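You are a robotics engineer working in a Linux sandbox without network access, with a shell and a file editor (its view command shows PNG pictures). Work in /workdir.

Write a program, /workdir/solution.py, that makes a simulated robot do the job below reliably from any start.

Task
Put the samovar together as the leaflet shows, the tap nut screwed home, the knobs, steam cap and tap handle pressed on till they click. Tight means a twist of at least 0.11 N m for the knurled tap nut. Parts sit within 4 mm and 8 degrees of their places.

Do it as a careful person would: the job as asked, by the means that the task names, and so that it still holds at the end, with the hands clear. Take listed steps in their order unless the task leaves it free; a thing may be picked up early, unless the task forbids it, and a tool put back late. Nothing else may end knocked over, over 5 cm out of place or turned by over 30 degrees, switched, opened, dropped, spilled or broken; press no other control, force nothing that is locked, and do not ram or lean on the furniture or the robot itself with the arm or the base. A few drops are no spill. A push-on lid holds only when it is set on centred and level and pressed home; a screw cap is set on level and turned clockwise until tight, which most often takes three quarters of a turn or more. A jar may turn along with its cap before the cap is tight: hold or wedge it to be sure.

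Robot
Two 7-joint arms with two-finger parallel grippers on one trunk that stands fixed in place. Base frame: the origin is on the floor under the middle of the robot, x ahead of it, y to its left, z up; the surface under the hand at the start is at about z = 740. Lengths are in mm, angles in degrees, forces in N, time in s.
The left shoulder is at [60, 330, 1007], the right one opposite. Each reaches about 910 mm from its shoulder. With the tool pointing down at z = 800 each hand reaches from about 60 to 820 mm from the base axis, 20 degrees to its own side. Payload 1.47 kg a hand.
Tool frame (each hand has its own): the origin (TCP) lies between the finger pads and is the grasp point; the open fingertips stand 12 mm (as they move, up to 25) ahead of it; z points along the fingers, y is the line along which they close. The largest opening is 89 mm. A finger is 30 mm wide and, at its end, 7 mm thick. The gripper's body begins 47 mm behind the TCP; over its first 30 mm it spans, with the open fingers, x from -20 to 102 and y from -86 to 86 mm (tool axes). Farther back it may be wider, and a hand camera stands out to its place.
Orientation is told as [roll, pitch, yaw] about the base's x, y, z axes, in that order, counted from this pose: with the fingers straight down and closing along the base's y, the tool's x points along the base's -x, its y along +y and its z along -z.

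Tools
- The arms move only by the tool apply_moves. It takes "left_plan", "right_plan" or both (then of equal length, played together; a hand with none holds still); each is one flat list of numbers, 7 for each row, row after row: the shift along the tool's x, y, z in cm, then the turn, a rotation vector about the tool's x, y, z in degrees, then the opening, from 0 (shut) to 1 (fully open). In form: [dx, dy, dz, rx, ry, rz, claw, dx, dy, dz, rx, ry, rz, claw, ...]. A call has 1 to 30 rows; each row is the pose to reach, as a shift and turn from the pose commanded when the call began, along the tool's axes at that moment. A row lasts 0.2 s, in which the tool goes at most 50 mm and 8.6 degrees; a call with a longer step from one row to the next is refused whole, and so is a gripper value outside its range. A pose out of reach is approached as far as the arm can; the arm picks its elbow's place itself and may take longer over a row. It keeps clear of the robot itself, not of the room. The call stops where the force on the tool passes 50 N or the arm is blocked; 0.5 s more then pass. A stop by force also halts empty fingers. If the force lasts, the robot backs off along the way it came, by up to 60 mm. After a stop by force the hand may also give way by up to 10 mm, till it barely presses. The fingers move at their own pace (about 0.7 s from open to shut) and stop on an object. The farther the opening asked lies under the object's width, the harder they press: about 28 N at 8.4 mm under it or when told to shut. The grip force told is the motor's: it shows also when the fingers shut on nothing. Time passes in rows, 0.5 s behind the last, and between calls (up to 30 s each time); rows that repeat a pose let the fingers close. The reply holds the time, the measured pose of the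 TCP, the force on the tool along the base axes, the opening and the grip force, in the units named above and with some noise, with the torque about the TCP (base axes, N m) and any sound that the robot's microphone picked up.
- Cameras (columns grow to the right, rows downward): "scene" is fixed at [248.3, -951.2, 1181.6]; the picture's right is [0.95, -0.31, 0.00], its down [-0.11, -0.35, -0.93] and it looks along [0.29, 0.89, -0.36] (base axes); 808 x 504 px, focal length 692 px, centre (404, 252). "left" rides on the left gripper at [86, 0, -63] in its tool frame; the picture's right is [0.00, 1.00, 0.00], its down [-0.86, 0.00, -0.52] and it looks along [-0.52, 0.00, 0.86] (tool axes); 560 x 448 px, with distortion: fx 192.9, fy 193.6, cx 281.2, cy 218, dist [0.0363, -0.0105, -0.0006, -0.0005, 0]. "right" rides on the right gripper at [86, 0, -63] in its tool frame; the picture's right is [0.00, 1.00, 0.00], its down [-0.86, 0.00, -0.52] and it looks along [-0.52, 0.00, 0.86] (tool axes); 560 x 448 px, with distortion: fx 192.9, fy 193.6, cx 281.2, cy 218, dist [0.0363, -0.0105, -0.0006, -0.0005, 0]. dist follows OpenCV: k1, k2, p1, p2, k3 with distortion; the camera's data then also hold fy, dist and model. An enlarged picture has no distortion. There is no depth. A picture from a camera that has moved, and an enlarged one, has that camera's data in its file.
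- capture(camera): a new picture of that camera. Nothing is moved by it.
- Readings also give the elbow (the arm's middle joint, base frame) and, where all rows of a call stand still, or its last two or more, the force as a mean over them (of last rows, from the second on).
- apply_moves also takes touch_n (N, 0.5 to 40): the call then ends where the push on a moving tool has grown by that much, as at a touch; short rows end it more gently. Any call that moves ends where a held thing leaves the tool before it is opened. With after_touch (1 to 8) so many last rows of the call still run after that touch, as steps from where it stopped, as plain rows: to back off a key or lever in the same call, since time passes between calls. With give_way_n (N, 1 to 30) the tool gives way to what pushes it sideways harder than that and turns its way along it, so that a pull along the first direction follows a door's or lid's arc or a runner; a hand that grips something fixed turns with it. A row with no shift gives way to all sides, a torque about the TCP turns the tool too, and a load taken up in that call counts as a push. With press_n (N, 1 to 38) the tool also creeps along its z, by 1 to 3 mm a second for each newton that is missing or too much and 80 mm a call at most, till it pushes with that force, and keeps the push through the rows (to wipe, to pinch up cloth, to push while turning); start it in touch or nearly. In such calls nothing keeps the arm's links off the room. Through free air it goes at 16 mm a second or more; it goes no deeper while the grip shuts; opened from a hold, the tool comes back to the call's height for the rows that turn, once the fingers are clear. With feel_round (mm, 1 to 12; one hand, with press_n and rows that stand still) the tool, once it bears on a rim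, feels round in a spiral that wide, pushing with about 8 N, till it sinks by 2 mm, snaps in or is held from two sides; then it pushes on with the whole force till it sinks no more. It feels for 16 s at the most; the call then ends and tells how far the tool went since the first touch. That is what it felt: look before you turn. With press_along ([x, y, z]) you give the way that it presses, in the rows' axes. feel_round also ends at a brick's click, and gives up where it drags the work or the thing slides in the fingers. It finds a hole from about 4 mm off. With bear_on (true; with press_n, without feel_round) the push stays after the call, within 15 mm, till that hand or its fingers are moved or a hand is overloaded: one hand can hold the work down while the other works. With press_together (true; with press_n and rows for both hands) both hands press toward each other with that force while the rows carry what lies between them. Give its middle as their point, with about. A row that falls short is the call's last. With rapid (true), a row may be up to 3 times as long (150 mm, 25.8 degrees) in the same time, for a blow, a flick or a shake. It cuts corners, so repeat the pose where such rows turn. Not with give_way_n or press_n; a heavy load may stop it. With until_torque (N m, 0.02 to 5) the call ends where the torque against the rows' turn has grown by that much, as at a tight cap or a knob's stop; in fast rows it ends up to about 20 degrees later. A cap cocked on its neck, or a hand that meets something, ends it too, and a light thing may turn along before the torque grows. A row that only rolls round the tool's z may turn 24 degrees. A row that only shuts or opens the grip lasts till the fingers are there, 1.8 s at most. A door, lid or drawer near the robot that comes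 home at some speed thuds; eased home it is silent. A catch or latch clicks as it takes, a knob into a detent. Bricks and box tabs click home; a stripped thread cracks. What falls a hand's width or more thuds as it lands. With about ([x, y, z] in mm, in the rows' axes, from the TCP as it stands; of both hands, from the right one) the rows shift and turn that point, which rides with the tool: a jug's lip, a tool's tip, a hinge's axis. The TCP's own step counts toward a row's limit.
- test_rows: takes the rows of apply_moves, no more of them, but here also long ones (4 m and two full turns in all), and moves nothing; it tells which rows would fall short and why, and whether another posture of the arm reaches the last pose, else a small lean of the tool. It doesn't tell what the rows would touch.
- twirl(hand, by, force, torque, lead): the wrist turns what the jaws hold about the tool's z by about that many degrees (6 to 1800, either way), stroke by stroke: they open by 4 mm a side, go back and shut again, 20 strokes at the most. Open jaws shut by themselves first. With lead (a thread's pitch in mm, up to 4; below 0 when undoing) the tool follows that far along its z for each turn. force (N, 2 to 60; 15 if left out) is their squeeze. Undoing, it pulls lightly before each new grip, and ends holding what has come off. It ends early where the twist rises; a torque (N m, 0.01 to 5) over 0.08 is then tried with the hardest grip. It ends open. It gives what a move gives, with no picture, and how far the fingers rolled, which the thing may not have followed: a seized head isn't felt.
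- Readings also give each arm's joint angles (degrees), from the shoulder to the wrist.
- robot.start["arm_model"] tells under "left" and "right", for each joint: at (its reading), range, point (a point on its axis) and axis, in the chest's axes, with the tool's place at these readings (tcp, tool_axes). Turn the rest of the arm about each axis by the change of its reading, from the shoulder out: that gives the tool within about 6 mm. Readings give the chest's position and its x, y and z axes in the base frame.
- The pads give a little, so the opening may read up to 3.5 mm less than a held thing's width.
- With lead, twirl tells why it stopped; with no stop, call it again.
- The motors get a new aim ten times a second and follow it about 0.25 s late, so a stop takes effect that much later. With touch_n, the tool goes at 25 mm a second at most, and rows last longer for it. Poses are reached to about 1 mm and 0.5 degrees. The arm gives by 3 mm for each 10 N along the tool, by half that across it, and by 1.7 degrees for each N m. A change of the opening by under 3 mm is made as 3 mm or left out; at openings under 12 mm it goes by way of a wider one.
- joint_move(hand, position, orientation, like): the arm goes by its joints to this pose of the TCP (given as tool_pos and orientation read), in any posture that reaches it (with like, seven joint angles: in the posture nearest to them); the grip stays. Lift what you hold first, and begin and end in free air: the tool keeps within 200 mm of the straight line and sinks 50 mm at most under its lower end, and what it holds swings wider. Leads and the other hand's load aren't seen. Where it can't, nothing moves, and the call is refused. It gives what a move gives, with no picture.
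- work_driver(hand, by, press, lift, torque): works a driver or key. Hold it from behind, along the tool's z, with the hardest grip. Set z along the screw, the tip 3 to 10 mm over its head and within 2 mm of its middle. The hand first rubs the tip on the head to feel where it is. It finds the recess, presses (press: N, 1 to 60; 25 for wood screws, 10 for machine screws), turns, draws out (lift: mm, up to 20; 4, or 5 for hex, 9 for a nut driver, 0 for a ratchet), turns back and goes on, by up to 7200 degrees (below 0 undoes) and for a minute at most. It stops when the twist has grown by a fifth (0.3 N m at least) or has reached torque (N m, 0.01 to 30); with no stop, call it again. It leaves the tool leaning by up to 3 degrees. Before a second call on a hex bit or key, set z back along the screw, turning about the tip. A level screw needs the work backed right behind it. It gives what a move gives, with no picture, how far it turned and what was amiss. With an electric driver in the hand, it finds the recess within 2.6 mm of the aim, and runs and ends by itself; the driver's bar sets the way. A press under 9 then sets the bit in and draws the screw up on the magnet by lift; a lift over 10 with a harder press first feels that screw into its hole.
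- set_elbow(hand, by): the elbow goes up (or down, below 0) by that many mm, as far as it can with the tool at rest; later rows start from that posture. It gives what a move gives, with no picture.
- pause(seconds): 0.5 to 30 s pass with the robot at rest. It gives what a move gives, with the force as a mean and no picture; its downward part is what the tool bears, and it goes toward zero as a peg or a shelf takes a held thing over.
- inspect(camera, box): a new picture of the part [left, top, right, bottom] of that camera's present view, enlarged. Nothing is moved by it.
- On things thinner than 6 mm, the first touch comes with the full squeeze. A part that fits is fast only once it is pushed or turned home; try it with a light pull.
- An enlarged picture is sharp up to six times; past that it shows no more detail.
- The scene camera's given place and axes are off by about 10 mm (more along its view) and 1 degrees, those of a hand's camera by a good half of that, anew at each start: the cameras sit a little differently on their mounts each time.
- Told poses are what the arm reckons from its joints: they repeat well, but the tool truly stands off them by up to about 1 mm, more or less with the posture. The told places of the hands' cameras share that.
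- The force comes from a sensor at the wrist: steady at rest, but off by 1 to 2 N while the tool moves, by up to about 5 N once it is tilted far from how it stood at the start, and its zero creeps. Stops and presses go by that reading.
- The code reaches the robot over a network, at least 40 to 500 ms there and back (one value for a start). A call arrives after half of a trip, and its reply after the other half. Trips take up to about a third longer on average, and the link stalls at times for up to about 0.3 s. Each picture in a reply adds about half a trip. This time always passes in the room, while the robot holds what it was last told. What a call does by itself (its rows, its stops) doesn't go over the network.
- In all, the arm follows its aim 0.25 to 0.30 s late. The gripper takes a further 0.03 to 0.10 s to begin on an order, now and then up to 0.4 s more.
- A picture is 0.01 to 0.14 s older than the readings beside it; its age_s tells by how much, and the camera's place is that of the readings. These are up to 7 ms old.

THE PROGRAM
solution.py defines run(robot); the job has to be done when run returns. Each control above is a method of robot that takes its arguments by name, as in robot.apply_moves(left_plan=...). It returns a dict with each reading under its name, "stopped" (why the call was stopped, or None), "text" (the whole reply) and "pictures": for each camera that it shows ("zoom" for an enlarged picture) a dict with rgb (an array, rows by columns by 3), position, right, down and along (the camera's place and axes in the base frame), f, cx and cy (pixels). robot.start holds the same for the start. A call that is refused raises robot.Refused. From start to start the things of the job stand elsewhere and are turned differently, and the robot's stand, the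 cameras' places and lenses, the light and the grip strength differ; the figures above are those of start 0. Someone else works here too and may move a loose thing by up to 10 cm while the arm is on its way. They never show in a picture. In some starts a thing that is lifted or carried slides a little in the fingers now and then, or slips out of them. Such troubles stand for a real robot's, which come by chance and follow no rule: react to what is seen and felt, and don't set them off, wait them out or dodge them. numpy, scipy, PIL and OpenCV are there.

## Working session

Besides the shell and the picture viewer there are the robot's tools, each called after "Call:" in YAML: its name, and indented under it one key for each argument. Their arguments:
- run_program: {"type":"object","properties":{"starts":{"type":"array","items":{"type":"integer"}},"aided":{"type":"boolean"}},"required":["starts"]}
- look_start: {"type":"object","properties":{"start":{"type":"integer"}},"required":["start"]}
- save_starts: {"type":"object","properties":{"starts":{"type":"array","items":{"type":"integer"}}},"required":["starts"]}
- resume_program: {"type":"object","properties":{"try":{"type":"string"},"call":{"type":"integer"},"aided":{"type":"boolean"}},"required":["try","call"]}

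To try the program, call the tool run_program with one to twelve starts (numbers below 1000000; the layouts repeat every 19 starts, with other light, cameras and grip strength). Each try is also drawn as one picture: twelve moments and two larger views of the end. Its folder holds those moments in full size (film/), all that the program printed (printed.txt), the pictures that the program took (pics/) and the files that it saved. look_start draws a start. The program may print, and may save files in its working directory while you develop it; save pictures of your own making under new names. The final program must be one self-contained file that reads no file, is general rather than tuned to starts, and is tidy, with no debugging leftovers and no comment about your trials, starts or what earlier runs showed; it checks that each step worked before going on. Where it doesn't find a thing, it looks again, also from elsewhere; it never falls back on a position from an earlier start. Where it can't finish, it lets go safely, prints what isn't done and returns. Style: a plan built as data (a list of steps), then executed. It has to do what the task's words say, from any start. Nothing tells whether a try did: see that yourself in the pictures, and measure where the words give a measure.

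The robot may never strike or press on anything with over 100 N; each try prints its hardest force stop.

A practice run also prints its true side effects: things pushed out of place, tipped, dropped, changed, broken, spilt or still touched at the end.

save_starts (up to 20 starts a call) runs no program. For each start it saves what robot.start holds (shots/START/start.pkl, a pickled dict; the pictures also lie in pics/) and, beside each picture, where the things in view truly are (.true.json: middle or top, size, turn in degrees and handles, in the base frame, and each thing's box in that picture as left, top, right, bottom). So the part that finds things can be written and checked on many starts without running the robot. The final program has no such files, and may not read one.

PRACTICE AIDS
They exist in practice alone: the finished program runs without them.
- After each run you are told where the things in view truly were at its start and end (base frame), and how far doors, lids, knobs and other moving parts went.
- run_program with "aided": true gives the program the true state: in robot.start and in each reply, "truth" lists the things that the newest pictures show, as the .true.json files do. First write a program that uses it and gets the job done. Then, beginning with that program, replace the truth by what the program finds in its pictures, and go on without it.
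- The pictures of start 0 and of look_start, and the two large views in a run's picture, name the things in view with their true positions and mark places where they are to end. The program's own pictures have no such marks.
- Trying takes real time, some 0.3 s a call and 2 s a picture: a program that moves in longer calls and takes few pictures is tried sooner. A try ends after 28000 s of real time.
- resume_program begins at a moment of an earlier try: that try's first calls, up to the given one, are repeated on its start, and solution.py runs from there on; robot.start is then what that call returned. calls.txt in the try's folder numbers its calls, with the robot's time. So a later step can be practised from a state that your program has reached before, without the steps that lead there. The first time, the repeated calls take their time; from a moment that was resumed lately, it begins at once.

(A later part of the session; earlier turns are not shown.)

```bash
cd /workdir; cat src/a_geometry.py src/b_parts.py
```

```text
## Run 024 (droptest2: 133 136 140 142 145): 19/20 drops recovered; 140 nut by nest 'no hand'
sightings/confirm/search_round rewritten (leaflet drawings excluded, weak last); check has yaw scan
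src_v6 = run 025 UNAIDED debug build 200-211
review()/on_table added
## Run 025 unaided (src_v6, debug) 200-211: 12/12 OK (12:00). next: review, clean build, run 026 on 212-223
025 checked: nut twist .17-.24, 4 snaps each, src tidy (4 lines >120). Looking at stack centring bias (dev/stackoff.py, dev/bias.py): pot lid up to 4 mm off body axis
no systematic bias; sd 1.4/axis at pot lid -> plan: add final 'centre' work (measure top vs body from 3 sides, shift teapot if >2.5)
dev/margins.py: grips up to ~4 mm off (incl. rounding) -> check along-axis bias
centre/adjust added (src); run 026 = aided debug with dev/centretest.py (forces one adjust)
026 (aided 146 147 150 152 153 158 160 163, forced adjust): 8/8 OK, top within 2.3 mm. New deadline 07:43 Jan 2
"""Put the samovar together as the leaflet shows.

The parts are described as turned shapes.  Their edges are fitted to the hand cameras' pictures,
on the trays, in the fingers and on the samovar.  PLAN lists the leaflet's steps; each is picked,
carried, seated and checked before the next begins.  Lengths are in mm, angles in degrees.
"""
from contextlib import suppress
from copy import copy
from dataclasses import dataclass, field
from itertools import product

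import cv2
import numpy as np
from numpy.linalg import inv as inverse
from scipy.optimize import least_squares
from scipy.spatial import KDTree
from scipy.spatial.transform import Rotation

TABLE_Z = 740.0
TRAY_FLOOR = 4.0
FULL_OPENING = 88.8
EX, EY, EZ = np.eye(3)


# ---------------------------------------------------------------- poses

def unit(v):
    return v / np.maximum(np.linalg.norm(v, axis=-1, keepdims=True), 1e-9)


def turn(axis, degrees):
    return cv2.Rodrigues(np.radians(np.asarray(axis, float) * degrees))[0]


def rotvec(rotation):
    return Rotation.from_matrix(rotation).as_rotvec(degrees=True)


def angle_between(a, b):
    return float(np.degrees(np.arctan2(np.linalg.norm(np.cross(a, b)), np.dot(a, b))))


def swing(a, b):
    """The shortest rotation that takes direction a to direction b."""
    axis = np.cross(a, b)
    return turn(unit(axis) if np.linalg.norm(axis) > 1e-9 else EX, angle_between(a, b))


def heading(v):
    return float(np.degrees(np.arctan2(v[1], v[0])))


def wrapped(degrees):
    return (degrees + 180.0) % 360.0 - 180.0


def pose(position=(0, 0, 0), rotation=None):
    matrix = np.eye(4)
    matrix[:3, 3] = position
    if rotation is not None:
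        matrix[:3, :3] = rotation
    return matrix


def carry(frame, points):
    return np.asarray(points, float) @ frame[:3, :3].T + frame[:3, 3]


def local(frame, points):
    return (np.asarray(points, float) - frame[:3, 3]) @ frame[:3, :3]


def shifted(frame, shift):
    return pose(frame[:3, 3] + shift, frame[:3, :3])


def nudged(frame, step):
    """The frame shifted by step[:3] and turned about its own origin by the vector step[3:]."""
    return pose(frame[:3, 3] + step[:3], turn(step[3:], 1.0) @ frame[:3, :3])


def turned(frame, point, rotation):
    return pose(point, rotation) @ pose(-np.asarray(point)) @ frame


def difference(frame, origin):
    return np.r_[frame[:3, 3] - origin[:3, 3], rotvec(frame[:3, :3] @ origin[:3, :3].T)]


# ---------------------------------------------------------------- shapes

class Lathe:
    """A solid of revolution.  Its closed profile of (radius, height) runs up the outside."""

    def __init__(self, profile, colour, at=(0, 0, 0), axis=EZ, crease=24.0, drawn=True):
        self.colour, self.crease, self.drawn = colour, crease, drawn
        self.frame = pose(at, swing(EZ, unit(np.asarray(axis, float))))
        self.start = np.array(profile, float)
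        self.run = np.roll(self.start, -1, axis=0) - self.start
        self.length = np.linalg.norm(self.run, axis=1)
        self.normal = unit(self.run[:, ::-1] * [1, -1])
        self.real = 2 * self.start[:, 0] + self.run[:, 0] > 0
        before = np.roll(self.normal, 1, axis=0)
        self.bend = np.degrees(np.arctan2(
            before[:, 0] * self.normal[:, 1] - before[:, 1] * self.normal[:, 0],
            (before * self.normal).sum(1)))
        self.middle = (self.start[:, 1].min() + self.start[:, 1].max()) / 2
        self.reach = np.linalg.norm(self.start - [0, self.middle], axis=1).max()

    def moved(self, motion):
        other = copy(self)
        other.frame = motion @ self.frame
        return other

    @staticmethod
    def spun(flat, azimuth):
        radius, height, azimuth = np.broadcast_arrays(flat[..., 0], flat[..., 1], azimuth)
        return np.stack([radius * np.cos(azimuth), radius * np.sin(azimuth), height], -1)

    def edges(self, eye, spacing):
        """Points, tangents and an outline flag along the outlines and creases that face the eye."""
        away, azimuth = np.hypot(eye[0], eye[1]), np.arctan2(eye[1], eye[0])
        gain = self.normal[:, 0] * away
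        bias = (self.normal * ([0, eye[2]] - self.start)).sum(1)
        found = [np.zeros((0, 7))]
        for i, corner in enumerate(self.start):
            if corner[0] > 0:
                around = np.linspace(0, 2 * np.pi, int(max(10, 6.3 * corner[0] / spacing)), False)
                facing = [gain[k] * np.cos(around) + bias[k] > 0 for k in (i - 1, i)]
                outline = (facing[0] ^ facing[1]) & (self.bend[i] > 0)
                keep = outline | (facing[0] & facing[1] & (abs(self.bend[i]) > self.crease))
                around = around[keep] + azimuth
                found.append(np.c_[self.spun(corner, around),
                                   self.spun(EX[:2], around + np.pi / 2), outline[keep]])
            if self.real[i] and abs(bias[i]) < abs(gain[i]):
                count = int(max(1, self.length[i] / spacing))
                flat = corner + np.outer((np.arange(count) + 0.5) / count, self.run[i])
                for side in (-1, 1):
                    around = azimuth + side * np.arccos(-bias[i] / gain[i])
                    tangent = self.spun(self.run[i] / self.length[i], np.full(count, around))
                    found.append(np.c_[self.spun(flat, around), tangent, np.ones(count)])
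        found = np.vstack(found)
        return found[:, :3], found[:, 3:6], found[:, 6] > 0

    def hides(self, eye, points):
        """Whether the solid lies between the eye and each point."""
        rays = unit(eye - points)
        hidden = np.linalg.norm(np.cross(EZ * self.middle - points, rays), axis=1) < self.reach
        p, d = points[hidden], rays[hidden]
        start, run, normal = self.start[self.real], self.run[self.real], self.normal[self.real]
        level = (normal * start).sum(1) - np.outer(p[:, 2], normal[:, 1])
        slope = -np.outer(d[:, 2], normal[:, 1])
        square = normal[:, 0] ** 2
        a = np.outer((d[:, :2] ** 2).sum(1), square) - slope ** 2
        b = np.outer((p[:, :2] * d[:, :2]).sum(1), square) - level * slope
        c = np.outer((p[:, :2] ** 2).sum(1), square) - level ** 2
        a[np.abs(a) < 1e-12] = 1e-12
        discriminant = b * b - a * c
        root = np.sqrt(np.maximum(discriminant, 0))
        distance = np.linalg.norm(eye - p, axis=1)[:, None]
        hit = np.zeros(len(p), bool)
        for t in ((-b - root) / a, (-b + root) / a):
            radial = np.hypot(p[:, :1] + t * d[:, :1], p[:, 1:2] + t * d[:, 1:2]) - start[:, 0]
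            axial = p[:, 2:] + t * d[:, 2:] - start[:, 1]
            along = (radial * run[:, 0] + axial * run[:, 1]) / (run ** 2).sum(1)
            off = np.abs(radial * normal[:, 0] + axial * normal[:, 1])
            hit |= ((t > 0.8) & (t < distance) & (along >= 0) & (along <= 1) & (off < 0.01)).any(1)
        hidden[hidden] = hit
        return hidden

    def skin(self, spacing):
        """Points and normals spread evenly over the surface."""
        points, normals = [], []
        for i in np.flatnonzero(self.real):
            count = int(np.ceil(self.length[i] / spacing))
            for flat in self.start[i] + np.outer((np.arange(count) + 0.5) / count, self.run[i]):
                around = np.linspace(0, 2 * np.pi, int(max(4, 6.3 * flat[0] / spacing)), False)
                points.append(self.spun(flat, around + i))
                normals.append(self.spun(self.normal[i], around + i))
        return carry(self.frame, np.vstack(points)), np.vstack(normals) @ self.frame[:3, :3].T

    def corners(self, spacing):
        """Points round each convex corner of the profile."""
        return carry(self.frame, np.vstack([
            self.spun(flat, np.linspace(0, 2 * np.pi, 4 * int(3 + 1.3 * flat[0] / spacing), False))
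            for flat in self.start[(self.bend > 0) & (self.start[:, 0] > 0)]]))


def rod(a, b, radius, colour, drawn=True):
    axis = np.subtract(b, a)
    length = np.linalg.norm(axis)
    return Lathe([(0, 0), (radius, 0), (radius, length), (0, length)], colour, a, axis, drawn=drawn)


def torus(at, axis, radius, thickness, colour):
    around = np.linspace(0, 2 * np.pi, 12, False)
    return Lathe(np.c_[radius + thickness * np.cos(around), thickness * np.sin(around)],
                 colour, at, axis, crease=90.0)


class Shape:
    """A part's shape: lathes in the part's own frame, whose origin is the middle of its foot."""

    def __init__(self, *lathes):
        self.lathes = lathes
        corners = np.vstack([lathe.corners(5.0) for lathe in lathes])
        self.height = corners[:, 2].max()
        self.centre = EZ * self.height / 2
        self.end_for_end = pose(self.height * EZ, turn(EX, 180))
        self.radius = np.linalg.norm(corners - self.centre, axis=1).max()
        skins = [lathe.skin(np.clip(self.radius / 7, 2.5, 7.0)) for lathe in lathes]
        self.skin, self.normals = (np.vstack(parts) for parts in zip(*skins))
        self.colours = np.repeat([lathe.colour for lathe in lathes], [len(s[0]) for s in skins])
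        self.cloud = np.vstack([corners, self.skin])

    def hides(self, eye, points):
        hidden = np.zeros(len(points), bool)
        for lathe in self.lathes:
            hidden[~hidden] = lathe.hides(local(lathe.frame, eye), local(lathe.frame, points[~hidden]))
        return hidden

    def edges(self, eye, spacing):
        found = []
        for lathe in self.lathes:
            if lathe.drawn:
                points, tangents, outline = lathe.edges(local(lathe.frame, eye), spacing)
                found.append((carry(lathe.frame, points), tangents @ lathe.frame[:3, :3].T, outline))
        return [np.concatenate(parts) for parts in zip(*found)]


def tip_ahead(opening):
    """How far the fingertips stand ahead of the TCP: they swing on links 55 mm long."""
    return float(np.sqrt(55.0 ** 2 - (opening / 2 - 9.0) ** 2) - 30.0)


def hand_boxes(opening):
    """The hand as boxes (low corner, high corner) in the tool frame; the pads come first."""
    y, tip = opening / 2, tip_ahead(opening)
    finger = [((-15.5, y, tip - 38), (15.5, y + 6.5, tip)),
              ((-8, y, tip - 52), (8, y + 12.5, tip - 8)),
              ((-18, min(y, 8 + y / 2), -47), (18, y + 17, tip - 40)),
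              ((-8, y + 10, -50), (8, y + 32, tip - 52)),
              ((-7, 30, -85), (7, min(y + 51, 86), tip - 59 - min(opening / 3, 10)))]
    boxes = []
    for low, high in finger:
        boxes += [(low, high), ((low[0], -high[1], low[2]), (high[0], -low[1], high[2]))]
    boxes += [((-21, -49, -85), (21, 49, -47)), ((-30, -25, -85), (30, 25, -47)),
              ((-37, -48, -180), (37, 48, -85)), ((-56, -17, -118), (-30, 17, -82)),
              ((72, -15, -100), (109, 15, -62)), ((30, -10, -125), (88, 10, -85)),
              ((-55, -55, -290), (55, 55, -180))]
    return np.array(boxes, float)


def needed_lift(tool, boxes, cloud, margin, least=-np.inf):
    """How far the tool has to rise till its boxes keep the margin from the cloud, and from then on."""
    boxes = boxes + [[-margin], [margin]]
    middles, halves = carry(tool, boxes.mean(1)), np.ptp(boxes, axis=1) @ np.abs(tool[:3, :3].T) / 2
    cloud = cloud[((cloud > (middles - halves).min(0) + [0, 0, least])
                   & (cloud < (middles + halves).max(0) + [0, 0, np.inf])).all(1)]
    x, y, z = cloud.T.copy()
    down, lift = 1e-9 - tool[2, :3], least
    for (low, high), middle, half in zip(boxes, middles, halves):
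        near = (np.abs(x - middle[0]) < half[0]) & (np.abs(y - middle[1]) < half[1]) & (z > middle[2] - half[2] + lift)
        if near.any():
            points = local(tool, cloud[near])
            first, second = (low - points) / down, (high - points) / down
            enter, leave = np.minimum(first, second).max(1), np.maximum(first, second).min(1)
            lift = leave[enter < leave].max(initial=lift)
    return lift


def lowest(tool, boxes):
    return tool[2, 3] + (boxes * tool[2, :3]).min(1).sum(1).min()


# ---------------------------------------------------------------- the parts

BRASS, COPPER, BLACK, PALE = range(4)

# Places on the body, whose tap points along its -y, and on the lid, whose vent does too.
RING_AT = np.array([0.0, -143.0, 0.0])
TAP_AT = np.array([0.0, -118.3, 0.0])
FORK_X, FORK_Y, FORK_Z = 104.5, 27.0, 130.0
PIN_X, VENT_Y, BOSS_Z = 52.0, -50.0, 13.0


def chain(points, radius, colour):
    return [rod(a, b, radius, colour) for a, b in zip(points, points[1:])]


def fork(side, y):
    return [rod((side * 68, y, 124.2), (side * 112, y, 124.2), 2.8, BRASS),
            *[rod((side * x, y, 127), (side * x, y, 137), 1.9, BRASS) for x in (FORK_X - 5.8, FORK_X + 5.8)]]


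def stud(at, boss, radius, top):
    return Lathe([(0, 9), (boss, 9), (boss, BOSS_Z), (radius, BOSS_Z), (radius, top - 0.8),
                  (radius - 0.8, top), (0, top)], BRASS, at)


SHAPES = {
    "body": Shape(
        Lathe([(0, 5), (46, 5), (46, 11), (27, 21), (27, 36.4), (44.9, 44.7), (60.5, 60.9), (68.1, 74.9),
               (71.7, 93.8), (71.6, 111), (70.5, 126), (66.2, 150), (63, 150), (68.5, 110), (66, 80),
               (57, 62), (47, 52), (26, 52), (26, 59), (24, 59), (22, 55), (22, 52), (0, 52)],
              BRASS, crease=40.0),
        Lathe([(0, 43.5), (4.4, 43.5), (5.4, 57.6), (10, 62), (10, 88), (8, 88), (7, 87), (7, 66), (0, 66)],
              BRASS, TAP_AT),
        Lathe([(22.8, 4), (25.2, 4), (25.2, 7.2), (23, 7.2)], BRASS, RING_AT),
        rod((0, -66, 73.5), (0, -110, 73.5), 6, BRASS),
        *[rod((0, y, 0), (0, y, 4), radius, BRASS, drawn=False) for y, radius in ((0, 70), (-80, 55), (-141, 44))],
        *[lathe for side, y in product((-1, 1), (-FORK_Y, FORK_Y)) for lathe in fork(side, y)]),
    "drip bowl": Shape(Lathe([(0, 0), (21.5, 0), (22, 5), (27.9, 13.7), (29, 27), (27, 27), (26.3, 14.7),
                              (20, 5), (0, 5)], COPPER, crease=35.0)),
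    "tap cone": Shape(Lathe([(0, 0), (5, 0), (6.5, 1.5), (6.5, 22), (5, 22), (5, 45), (4, 46), (0, 46)], PALE)),
    "tap nut": Shape(Lathe([(10.5, 0), (13.5, 0), (13.5, 12), (5.5, 12), (5.5, 9), (10.5, 9)], BRASS)),
    "tap handle": Shape(Lathe([(0, 11), (5.2, 11), (5.2, 0), (8.5, 0), (8.5, 16), (0, 16)], BRASS),
                        torus((0, 0, 27), EY, 12.9, 2.85, BRASS)),
    "grip": Shape(Lathe([(0, 9), (6.6, 9), (8.9, 13), (8.9, 49), (6.6, 53), (0, 53)], COPPER, crease=50.0),
                  rod((0, 0, 0), (0, 0, 9), 2.7, PALE), rod((0, 0, 53), (0, 0, 62), 2.7, PALE)),
    "fire tube": Shape(Lathe([(18.5, 0), (21, 0), (21, 140), (18.5, 140), (18.5, 78), (14.4, 78), (14.4, 75),
                              (18.5, 75)], COPPER)),
    "basket": Shape(Lathe([(0, 0), (17.5, 0), (17.5, 35), (15.5, 35), (15.5, 3), (3, 3), (3, 62), (6.4, 64),
                           (6.4, 74), (4.4, 76), (0, 76)], BLACK)),
    "lid": Shape(Lathe([(22, 0), (62, 0), (62, 5), (68, 5), (68, 8.7), (26, 16), (26, 30), (22, 30)], BRASS),
                 stud((-PIN_X, 0, 0), 7, 2.8, 22), stud((PIN_X, 0, 0), 7, 2.8, 22),
                 stud((0, VENT_Y, 0), 8.5, 5.2, 20)),
    "steam cap": Shape(Lathe([(0, 9), (5.4, 9), (5.4, 0), (8.5, 0), (8.5, 10), (5, 14), (0, 14)], COPPER)),
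    "knob": Shape(Lathe([(0, 11), (3, 11), (3, 0), (7, 0), (7, 5.5), (10, 11), (10, 18), (6, 22), (0, 22)], BLACK)),
    "crown": Shape(Lathe([(22, 0), (25, 0), (25, 17.5), (36, 28), (36, 39.5), (38, 42), (35.5, 42), (33, 32),
                          (22, 32), (22, 17), (17, 14), (17, 10), (22, 10)], BRASS)),
    "teapot": Shape(
        Lathe([(0, 0), (30, 0), (30, 6), (40, 15.8), (43.7, 28), (42.2, 39.4), (35.4, 51.9), (27, 59),
               (27, 70), (23.5, 70), (23.5, 58), (40, 28), (0, 4)], PALE, crease=50.0),
        *chain([(40, 0, 21), (56, 0, 32), (62, 0, 50), (70, 0, 61)], 5.0, PALE),
        *chain([(-34, 0, 51), (-57, 0, 53), (-68, 0, 40), (-62, 0, 23), (-38, 0, 14)], 4.3, PALE)),
    "strainer": Shape(Lathe([(0, 0), (19.2, 0), (22.5, 36), (26.5, 36), (26.5, 45), (22, 45), (20.4, 44), (18, 3),
                             (0, 3)], PALE, crease=40.0)),
    "teapot lid": Shape(Lathe([(0, 0), (19.3, 0), (19.3, 6), (26, 6), (26, 8.7), (5, 15.2), (8.3, 22),
                               (8.2, 26.3), (4.5, 30), (0, 30)], PALE, crease=60.0)),
}

# The tray of the small parts has a round nest and two pairs of rails.
FITTINGS_AT, RAIL_Z = (-95.0, -25.0, TRAY_FLOOR), 3.6
FITTINGS = Shape(Lathe([(7, 0), (12, 0), (12, 8), (7, 8)], PALE),
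                 *[rod((-14, y, 2), (14, y, 2), 1.6, PALE) for y in (57.5, 72.5, 112.5, 127.5)])
```

```bash
cd /workdir; cat src/c_vision.py src/d_search.py
```

```text
# ---------------------------------------------------------------- seeing

BINS = 8


@dataclass(eq=False)
class Thing:
    name: str
    shape: Shape
    frame: np.ndarray = None
    seated: bool = False
    astray: bool = False
    sunk: float = 0.0

    @property
    def centre(self):
        return carry(self.frame, self.shape.centre)

    @property
    def lean(self):
        return angle_between(self.frame[:3, 2], EZ)

    @property
    def cloud(self):
        return carry(self.frame, self.shape.cloud)

    def at(self, frame):
        return Thing(self.name, self.shape, frame)


def as_one(first, *more):
    """Several things as a single one, in the frame of the first."""
    lathes = [lathe.moved(inverse(first.frame) @ thing.frame) for thing in more for lathe in thing.shape.lathes]
    return Thing(first.name, Shape(*first.shape.lathes, *lathes) if more else first.shape, first.frame, first.seated)


def told_camera(picture):
    u, _, v = np.linalg.svd(np.transpose([picture["right"], picture["down"], picture["along"]]))
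    return pose(picture["position"], u @ v)


@dataclass(eq=False)
class Mount:
    """A hand camera's told place on the tool, its colour balance, and its true place relative to the told one."""
    told: np.ndarray
    balance: np.ndarray
    error: np.ndarray = field(default_factory=pose)


def stitched(pictures):
    """One picture out of several enlarged ones that were taken from the same place."""
    f = float(np.mean([picture["f"] for picture in pictures]))
    spans = np.array([(np.array([(0, 0), p["rgb"].shape[1::-1]]) - [p["cx"], p["cy"]]) * f / p["f"]
                      for p in pictures])
    low = spans[:, 0].min(0) + 8
    size = tuple((spans[:, 1].max(0) - 8 - low).astype(int))
    total = weight = 1e-9
    for picture, span in zip(pictures, spans):
        scale = f / picture["f"]
        warp = np.c_[np.eye(2) * scale, span[0] - low + (scale - 1) / 2]
        share = np.outer(*[np.bartlett(n) + 1e-3 for n in picture["rgb"].shape[:2]]).astype(np.float32)
        rgb, share = (cv2.warpAffine(image, warp, size, flags=cv2.INTER_CUBIC, borderMode=cv2.BORDER_REPLICATE)
                      for image in (np.ascontiguousarray(picture["rgb"]), share))
        total, weight = total + rgb * share[..., None] ** 2, weight + share[..., None] ** 2
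    return {**pictures[-1], "rgb": np.rint(total / weight), "f": f, "cx": -low[0], "cy": -low[1]}


class View:
    """An enlarged picture of a hand camera."""

    def __init__(self, picture, mount, opening):
        self.rgb = np.ascontiguousarray(picture["rgb"], np.uint8)
        self.size = np.array(self.rgb.shape[1::-1])
        self.f = float(picture["f"])
        self.middle = np.array([picture["cx"], picture["cy"]]) - 0.5
        self.told, self.mount, self.opening = told_camera(picture), mount, opening
        self.wobble = np.zeros(6)
        self.tones = cv2.GaussianBlur(5 * (self.rgb + np.float32(10)) ** 0.7, (0, 0), 0.9)
        self._edge_distances = self._colours = None

    @property
    def tool(self):
        return self.told @ inverse(self.mount.told)

    @property
    def camera(self):
        return nudged(self.told @ self.mount.error, self.wobble)

    @property
    def eye(self):
        return self.camera[:3, 3]

    def pixels(self, points):
        seen = local(self.camera, points)
        return self.middle + self.f * seen[..., :2] / np.maximum(seen[..., 2:], 1e-3)

    def rays(self, pixels):
        flat = (np.asarray(pixels, float) - self.middle) / self.f
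        return np.concatenate([flat, np.ones_like(flat[..., :1])], -1) @ self.camera[:3, :3].T

    def on_level(self, pixels, height):
        rays, eye = self.rays(pixels), self.eye
        return eye + rays * (height - eye[2]) / np.minimum(rays[..., 2:], -1e-3)

    def holds(self, pixels, border=3):
        return ((pixels >= border) & (pixels < self.size - 1 - border)).all(-1)

    def scale(self, point):
        """Pixels to the mm at that point."""
        return self.f / max(local(self.camera, point)[2], 20.0)

    def behind_hand(self, points):
        eye = local(self.tool, self.eye)
        rays = (local(self.tool, points) - eye)[:, None, None] + 1e-9
        crossings = (hand_boxes(self.opening)[:12] + [[-1.5], [1.5]] - eye) / rays
        enter, leave = crossings.min(2).max(2), crossings.max(2).min(2)
        return ((enter < leave) & (enter < 1) & (leave > 0)).any(1)

    def sees(self, points, things):
        """Whether each point is in the picture, hidden neither by the hand nor by the things."""
        clear, eye = self.holds(self.pixels(points)), self.eye
        clear[clear] = ~self.behind_hand(points[clear])
        rays = unit(points - eye)
        for thing in things:
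            near = clear & (np.linalg.norm(np.cross(thing.centre - eye, rays), axis=1) < thing.shape.radius)
            if near.any():
                clear[near] = ~thing.shape.hides(local(thing.frame, eye), local(thing.frame, points[near]))
        return clear

    def edges_of(self, thing, others=(), spacing=6.0):
        """The thing's visible edge points, and the edges' normals in the picture."""
        spacing = np.clip(spacing / self.scale(thing.centre), thing.shape.radius / 60, thing.shape.radius / 6)
        points, tangents, outline = thing.shape.edges(local(thing.frame, self.eye), spacing)
        points, tangents = carry(thing.frame, points), tangents @ thing.frame[:3, :3].T
        clear = self.sees(points, [thing] + [other for other in others if other is not thing])
        along = unit(self.pixels(points[clear] + 0.1 * tangents[clear]) - self.pixels(points[clear]))
        return points[clear], along[:, ::-1] * [1, -1], outline[clear]

    def sample(self, image, pixels):
        return cv2.remap(image, pixels.astype(np.float32), None, cv2.INTER_LINEAR,
                         borderMode=cv2.BORDER_REPLICATE)

    def colours(self, points):
        """The colours of those points that are in view."""
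        return self.sample(self.rgb, self.pixels(points)[None])[0][self.sees(points, ())] + 0.5

    def steps_across(self, pixels, normals, reach):
        """The three strongest steps in tone along each normal: their offsets and their weights."""
        offsets = np.arange(-reach - 2, reach + 3)
        line = pixels[:, None] + offsets[:, None] * normals[:, None]
        aside = (normals[:, ::-1] * [1, -1])[:, None]
        tones = sum(self.sample(self.tones, line + k * aside) for k in (-1.5, 0, 1.5)) / 3
        slope = np.linalg.norm(tones[:, 2:] - tones[:, :-2], axis=2) / 2
        before, here, after = slope[:, :-2], slope[:, 1:-1], slope[:, 2:]
        peaks = np.where((here >= before) & (here > after) & (here > 1.2), here, 0)
        fine = offsets[2:-2] + 0.5 * (after - before) / np.maximum(2 * here - before - after, 1e-6)
        best = np.argsort(-peaks, axis=1)[:, :3]
        strength = np.take_along_axis(peaks, best, 1)
        return (np.where(strength > 0, np.take_along_axis(fine, best, 1), 1e4),
                strength ** 2 / (strength ** 2 + 4.0 ** 2))

    @property
    def edge_distances(self):
        """For each direction, the distance to the nearest edge that runs so, in quarter pixels."""
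        if self._edge_distances is None:
            tones = cv2.GaussianBlur(self.tones, (0, 0), 0.7)
            dx, dy = (cv2.Sobel(tones, cv2.CV_32F, k, 1 - k) for k in (1, 0))
            channel = np.argmax(dx * dx + dy * dy, axis=2)[..., None]
            dx, dy = (np.take_along_axis(d, channel, 2)[..., 0] for d in (dx, dy))
            low = max(9.0, 2.0 * np.percentile(np.hypot(dx, dy), 40))
            edges = cv2.Canny((4 * dx).astype(np.int16), (4 * dy).astype(np.int16),
                              4 * low, 8 * low, L2gradient=True) > 0
            direction = np.arctan2(dy, dx) / np.pi * BINS
            maps = []
            for k in range(BINS):
                alike = edges & (np.abs((direction - k + BINS / 2) % BINS - BINS / 2) < 1.0)
                distance = cv2.distanceTransform((~alike).astype(np.uint8), cv2.DIST_L2, 3)
                maps.append(np.minimum(distance, 63).astype(np.float32) * 4)
            self._edge_distances = np.array(maps).astype(np.uint8)
        return self._edge_distances

    def colour_distance(self, points, colour):
        """How many pixels each point lies from a patch of that colour."""
        if self._colours is None:
            smooth = cv2.GaussianBlur(self.rgb.astype(np.float32), (0, 0), 1.0) * self.mount.balance
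            hue, saturation, value = cv2.split(cv2.cvtColor(smooth.astype(np.float32), cv2.COLOR_RGB2HSV))
            hue, chroma = wrapped(hue), saturation * value
            glare = (value > 0.9 * np.percentile(value, 99.9)) & (saturation < 0.25)
            masks = {BRASS: glare | (hue < 85) & (chroma > 12) & (((hue > 36) & (saturation > 0.25))
                                                                  | ((hue > 12) & (saturation > 0.68))),
                     COPPER: (hue > -25) & (chroma > 10) & (((hue < 21) & (saturation > 0.2))
                                                            | ((hue < 30) & (saturation > 0.55))),
                     BLACK: (value < 120) & (chroma < 14 + 0.15 * value),
                     PALE: (value > 50) & (saturation < 0.25)}
            self._colours = np.array([
                np.minimum(cv2.distanceTransform(1 - cv2.medianBlur(masks[k].astype(np.uint8), 3),
                                                 cv2.DIST_L2, 3), 255) for k in sorted(masks)], np.uint8)
        pixels = np.rint(np.clip(self.pixels(points), 0, self.size - 1)).astype(int)
        return self._colours[colour, pixels[:, 1], pixels[:, 0]]

    def edge_support(self, points, normals, slack):
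        """How well each edge point lies on an edge of the picture, from 0 to 1."""
        pixels = np.rint(np.clip(self.pixels(points), 0, self.size - 1)).astype(int)
        direction = np.rint(np.arctan2(normals[:, 1], normals[:, 0]) / np.pi * BINS).astype(int) % BINS
        falloff = np.exp(-0.5 * (np.arange(256, dtype=np.float32) / 4 / slack) ** 2)
        return falloff[self.edge_distances[direction, pixels[..., 1], pixels[..., 0]]]


def edge_rows(view, points, normals, pivot):
    """How far the edge points move across their edges, in pixels, per mm and degree of the thing."""
    camera = view.camera
    seen = local(camera, points)
    pull = np.c_[normals, -(normals * seen[:, :2]).sum(1) / seen[:, 2]] * view.f / seen[:, 2:]
    pull = pull @ camera[:3, :3].T
    return np.c_[pull, np.radians(np.cross(points - pivot, pull))]


def fit(things, views, spread, others=(), reaches=(2.0, 1.2, 0.7, 0.4), mount=None, pivot=None):
    """Move the things until their edges lie on those in the views.

    spread tells how far they may be from where they are now, along and about the pivot's axes.
    With a mount, that camera's true place is fitted along with them.
    """
    pivots = [pose(thing.centre) if pivot is None else pivot for thing in things]
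    expected = [inverse(about) @ thing.frame for about, thing in zip(pivots, things)]
    moves = np.zeros((len(things), 6))
    slack = np.concatenate([*[spread] * len(things), *[[0.3] * 3 + [0.04] * 3 if mount else [1e-3] * 6] * len(views),
                            [8.0] * 3 + [0.8] * 3 if mount else [1e-3] * 6])
    for reach in reaches:
        matches = []
        for (i, thing), (j, view) in product(enumerate(things), enumerate(views)):
            points, normals, _ = view.edges_of(thing, others)
            if len(points) > 8:
                scale, pixels = view.scale(thing.centre), view.pixels(points)
                span = int(np.clip(reach * scale, 2, 40))
                offsets, weights = view.steps_across(pixels, normals, span)
                worth = min(1.0, 40 / len(points)) / (0.2 + (0.2 * scale) ** 2 + (span / 8) ** 2)
                matches.append((i, j, local(thing.frame, points), normals, span,
                                (pixels * normals).sum(1)[:, None] + offsets, worth * weights))
        for _ in range(5):
            normal = np.diag(slack ** -2.0)
            drift = np.concatenate([*moves, *[view.wobble * bool(mount) for view in views],
                                    difference(mount.error, pose()) if mount else np.zeros(6)])
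            push = -drift / slack ** 2
            for i, j, own, normals, span, found, weights in matches:
                view, points = views[j], carry(things[i].frame, own)
                misses = found - (view.pixels(points) * normals).sum(1)[:, None]
                trust = weights / (1 + (misses / (0.5 + span / 3)) ** 2) ** 2
                miss = np.take_along_axis(misses, trust.argmax(1)[:, None], 1)[:, 0]
                by_thing = edge_rows(view, points, normals, carry(pivots[i], moves[i, :3]))
                by_camera = -edge_rows(view, points, normals, view.eye)
                rows = np.c_[by_thing @ np.kron(np.eye(2), pivots[i][:3, :3]), by_camera,
                             by_camera @ np.kron(np.eye(2), view.told[:3, :3])]
                where = (6 * np.array([[i], [len(things) + j], [len(things) + len(views)]]) + range(6)).ravel()
                weighted = rows.T * trust.max(1)
                normal[np.ix_(where, where)] += weighted @ rows
                push[where] += weighted @ miss
            steps = np.linalg.solve(normal, push).reshape(-1, 6)
            moves += steps[:len(things)]
            for thing, about, move, frame in zip(things, pivots, moves, expected):
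                thing.frame = about @ nudged(pose(), move) @ frame
            if mount:
                for view, step in zip(views, steps[len(things):]):
                    view.wobble = view.wobble + step
                mount.error = nudged(mount.error, steps[-1])


# ---------------------------------------------------------------- finding things

TRAY_SIZE, TRAY_CORNER, TRAY_EDGE_Z, TRAY_RIM_Z = np.array([300.8, 280.8]), 14.0, 3.0, 8.0
ON_A_LEVEL = [4.0, 4.0, 0.7, 0.3, 0.3, 8.0]
LYING = [4.0, 4.0, 0.4, 1.0, 1.0, 8.0]
ANY_WAY = [4.0, 4.0, 3.0, 8.0, 8.0, 8.0]
PROPPED = (11, 22, 33)


def blueness(view):
    """About 0.2 for the trays' blue, 0 for the pale floor and -0.2 for the table's wood."""
    red, _, blue = cv2.split(cv2.GaussianBlur(view.rgb * view.mount.balance, (0, 0), 1.2))
    return (blue - red) / (blue + red + 20) + np.interp(red, (0, 50, 150, 220), (0, 0.09, 0.09, 0.03))


def tray_region(view, near):
    """The middle of the tray-sized blue patch near a point, and its outline in pixels."""
    mask = cv2.morphologyEx((blueness(view) > 0.08).astype(np.uint8), cv2.MORPH_OPEN, np.ones((5, 5)))
    patches = []
    for outline in cv2.findContours(mask, cv2.RETR_EXTERNAL, cv2.CHAIN_APPROX_SIMPLE)[0]:
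        ground = view.on_level(outline[:, 0], TABLE_Z + TRAY_FLOOR)[:, :2].astype(np.float32)
        middle, sides, _ = cv2.minAreaRect(ground)
        distance = np.linalg.norm(np.subtract(middle, near[:2]))
        if cv2.contourArea(ground) > 0.2 * TRAY_SIZE.prod() and max(sides) < 1.5 * TRAY_SIZE[0] and distance < 320:
            patches.append((distance + 2 * np.abs(sides - TRAY_SIZE).sum(), np.array(middle), outline))
    return min(patches, key=lambda patch: patch[0], default=(np.inf, None, None))[1:]


def tray_border(view, near):
    """Pixels where the tray's blue meets the table's wood."""
    _, outline = tray_region(view, near)
    if outline is None:
        return np.zeros((0, 2))
    blue = blueness(view)
    band = cv2.polylines(np.zeros(blue.shape, np.uint8), [cv2.convexHull(outline)], True, 1, 21)
    wood = np.percentile(blue[band > 0], 20)
    cool = (blue > 0.4 * wood).astype(np.uint8)
    border = cool - cv2.erode(cool, cv2.getStructuringElement(cv2.MORPH_CROSS, (3, 3)))
    for beside, size in ((blue > 0.08, 13), (blue < 0.65 * wood, 9)):
        border &= cv2.dilate(beside.astype(np.uint8), np.ones((size, size)))
    return np.argwhere(border & band)[::5, ::-1]


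def beyond_tray(tray, points):
    """How far the points lie outside the tray's outline; negative inside."""
    out = np.abs(local(tray, points)[..., :2]) - TRAY_SIZE / 2 + TRAY_CORNER
    return np.linalg.norm(np.maximum(out, 0), axis=-1) + np.minimum(out.max(-1), 0) - TRAY_CORNER


def fit_tray(views, middle):
    """Fit the tray's place and, with it, how the camera of these views sits on its mount."""
    mount, borders = views[0].mount, [tray_border(view, middle) for view in views]

    def misses(x):
        mount.error = nudged(pose(), x[:6])
        ground = np.vstack([view.on_level(b, TABLE_Z + TRAY_EDGE_Z) for view, b in zip(views, borders)])
        return np.r_[beyond_tray(pose([*x[6:8], TABLE_Z], turn(EZ, x[8])), ground), x[:3] / 8, x[3:6]]

    fits = []
    for yaw in (0, 30, 60, 90, 120, 150):
        fits.append(least_squares(misses, np.r_[np.zeros(6), middle, yaw], loss="cauchy", f_scale=6, max_nfev=25))
    best = min(fits, key=lambda result: result.cost)
    for scale in (2.0, 0.7):
        best = least_squares(misses, best.x, loss="cauchy", f_scale=scale)
    on_outline = np.abs(misses(best.x)) < 2.0
    yaw = (best.x[8] + 90) % 180 - 90
    return pose([*best.x[6:8], TABLE_Z], turn(EZ, yaw)) if on_outline.sum() > 200 else None


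def likeness(thing, views, others=()):
    """How well the views bear out the thing in its place, from 0 to 1; None if they don't show it."""
    edges, weights, colours = [], [], []
    for view in views:
        points, normals, outline = view.edges_of(thing, others)
        if len(points) > 12:
            edges.append(view.edge_support(points, normals, max(1.1, 0.35 * view.scale(thing.centre))))
            weights.append(np.where(outline, 1.0, 0.4))
            every = slice(None, None, 1 + len(thing.shape.skin) // 300)
            skin = carry(thing.frame, thing.shape.skin[every])
            seen = view.sees(skin, [thing, *others])
            colours.append(view.colour_distance(skin[seen], thing.shape.colours[every][seen]) < 1.5)
    if not edges:
        return None
    colours = np.concatenate(colours)
    tint = min(1.0, 0.6 + colours.sum() / max(len(colours), 1))
    return tint * float(np.average(np.concatenate(edges), weights=np.concatenate(weights)))


def shift_scores(thing, views, shifts, step, others=()):
    """The summed support of the thing's edges for each shift of it, and the most that it could be."""
    total, count = np.zeros(len(shifts)), 8.0
    for view in views:
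        points, normals, outline = view.edges_of(thing, others, spacing=7.0)
        every = slice(None, None, 1 + len(points) // 150)
        weights = np.where(outline[every], 1.0, 0.4)
        slack = max(1.2, 0.6 * step * view.scale(thing.centre))
        total += view.edge_support(points[every] + shifts[:, None], normals[every], slack) @ weights
        count += weights.sum()
    return total, count


def grid(half, step, axes=(EX, EY)):
    line = step * np.arange(-round(half / step), round(half / step) + 1)
    return np.array(list(product(line, repeat=len(axes)))) @ np.array(axes)


def yaws(half, step, axis=EZ):
    return [turn(axis, angle) for angle in grid(half, step, [1.0])]


def settle(thing, views, spread, others=(), half=4.0, axes=(EX, EY), turns=(np.eye(3),), pivot=None):
    """Search round the thing's supposed pose, fit it there and tell its likeness."""
    step = max(0.7, half / 10)
    shifts, tried = grid(half, step, axes), []
    for rotation in turns:
        frame = turned(thing.frame, thing.centre if pivot is None else pivot[:3, 3], rotation)
        support, most = shift_scores(thing.at(frame), views, shifts, step, others)
        far = np.linalg.norm(shifts, axis=1) / half + min(1.0, np.linalg.norm(rotvec(rotation)) / 4)
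        evidence = support - (0.25 + 0.01 * far) * most
        tried.append((evidence.max(), shifted(frame, shifts[evidence.argmax()])))
    thing.frame = max(tried, key=lambda item: item[0])[1]
    fit([thing], views, spread, others, pivot=pivot)
    return likeness(thing, views, others) or 0.0


def resting_ways(shape):
    """The rotations in which a shape can rest on a level or, if it is flat, propped up; upright first."""
    side = np.c_[shape.cloud[:, 1], shape.cloud[:, 2]]
    hull = cv2.approxPolyDP(cv2.convexHull(side.astype(np.float32)), 0.3, True)[:, 0].astype(float)
    weight = shape.skin.mean(0)[1:]
    ways = list(PROPPED) if shape.height < shape.radius / 2 else []
    for a, b in zip(hull, np.roll(hull, -1, axis=0)):
        length, along = np.linalg.norm(b - a), (weight - a) @ unit(b - a)
        down = unit(a + along * unit(b - a) - weight)
        if -1.5 < along < length + 1.5 and down[0] < 0.02 and length > min(6.0, shape.radius / 2.5):
            ways.append(np.degrees(np.arctan2(abs(down[0]), -down[1])))
    return [turn(EX, tilt) for tilt in sorted(set(np.round(ways)))]


def search(thing, views, tilts, middle, half, floor, others):
    """Where round a point the views show this kind of thing best: (likeness, frame), best first.

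    What is round about the thing is looked for first, and then how it is spun about its axis.
    """
    shape, step, cell = thing.shape, np.clip(thing.shape.radius / 8, 2.0, 5.0), 80.0
    coaxial = [lathe for lathe in shape.lathes if lathe.frame[2, 2] > 0.99 and np.linalg.norm(lathe.frame[:2, 3]) < 8]
    round_shape = Shape(*coaxial) if len(coaxial) < len(shape.lathes) else shape
    guesses, bulky = [], [other for other in others if other.name == "body"]
    for tilt, corner in product(tilts, grid(half, cell) + [*middle[:2], 0]):
        standing = abs(tilt[2, 2]) > 0.99
        sought = shape if thing.name == "tap handle" and not standing else round_shape
        centres = corner + grid(cell / 2, step)
        centres[:, 2] = floor(centres) - ((shape.cloud - shape.centre) @ tilt[2]).min()
        votes, shown = np.zeros((2, len(centres)))
        for view in views:
            if view.sees(centres[len(centres) // 2][None], ())[0]:
                held = view.holds(view.pixels(centres))
                shown += held
                votes += held & (view.colour_distance(centres, shape.colours[0])
                                 < min(0.7 * shape.radius, 25 if standing or shape.radius > 60 else 8)
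                                 * view.scale(centres[0]))
        centres = centres[(votes > 0.6 * shown) & (shown >= min(2, len(views)))]
        for other in others:
            centres = centres[~inside(other, centres)]
        centres = centres[np.sum([view.sees(centres, bulky) for view in views], axis=0) >= min(2, len(views))]
        for yaw in (0,) if standing else range(0, 360, 15):
            if len(centres):
                frame = pose(centres.mean(0), turn(EZ, yaw) @ tilt) @ pose(-shape.centre)
                shifts = centres - centres.mean(0)
                support, most = shift_scores(Thing(thing.name, sought, frame), views, shifts, step)
                guess = Thing(thing.name, sought, shifted(frame, shifts[support.argmax()]))
                guesses.append((support.max() / most, guess))
    found, visited = [], []
    for _, guess in sorted(guesses, key=lambda item: -item[0]):
        if len(visited) < 6 and sum(np.linalg.norm(guess.centre - seen) < 15 for seen in visited) < 2:
            visited.append(guess.centre)
            standing = abs(guess.frame[2, 2]) > 0.99
            spread = ON_A_LEVEL if standing else LYING if guess.shape is shape else ANY_WAY
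            score = settle(guess, views, spread, others, half=step * 0.7, turns=yaws(0 if standing else 8, 4))
            if guess.shape is not shape:
                guess.shape = shape
                spins = yaws(180 * (len(visited) < 3), 200 / shape.radius, guess.frame[:3, 2])
                score = settle(guess, views, spread, others, half=1.4, turns=spins)
            found.append((score * exposed(guess, views, others), guess.frame))
    return sorted(found, key=lambda item: -item[0])


def inside(thing, points):
    """Whether the points lie within the thing's main lathe, its hollows included."""
    own, (radius, height) = local(thing.frame, points), thing.shape.lathes[0].start.T
    widest = np.where(height < own[:, 2:] + 10, radius, 0).max(axis=1, initial=0)
    return (np.hypot(own[:, 0], own[:, 1]) < widest + 2) & (own[:, 2] > -3) & (own[:, 2] < thing.shape.height + 5)


def exposed(thing, views, others):
    """Whether the other things leave enough of the thing in view to judge by."""
    seen, most = (sum(len(view.edges_of(thing, before)[0]) for view in views) for before in (others, ()))
    return seen > 0.45 * most


def shows_through(thing, views, others):
    """How well the views bear out those edges of other things that the thing would hide, from 0 to 1."""
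    support = [np.zeros(10)]
    for view, other in product(views, others):
        if np.linalg.norm(other.centre - thing.centre) < other.shape.radius + thing.shape.radius:
            points, normals, _ = view.edges_of(other, others)
            hidden = ~view.sees(points, [thing])
            support.append(view.edge_support(points[hidden], normals[hidden], max(1.1, 0.5 * view.scale(thing.centre))))
    return float(np.concatenate(support).mean())
```

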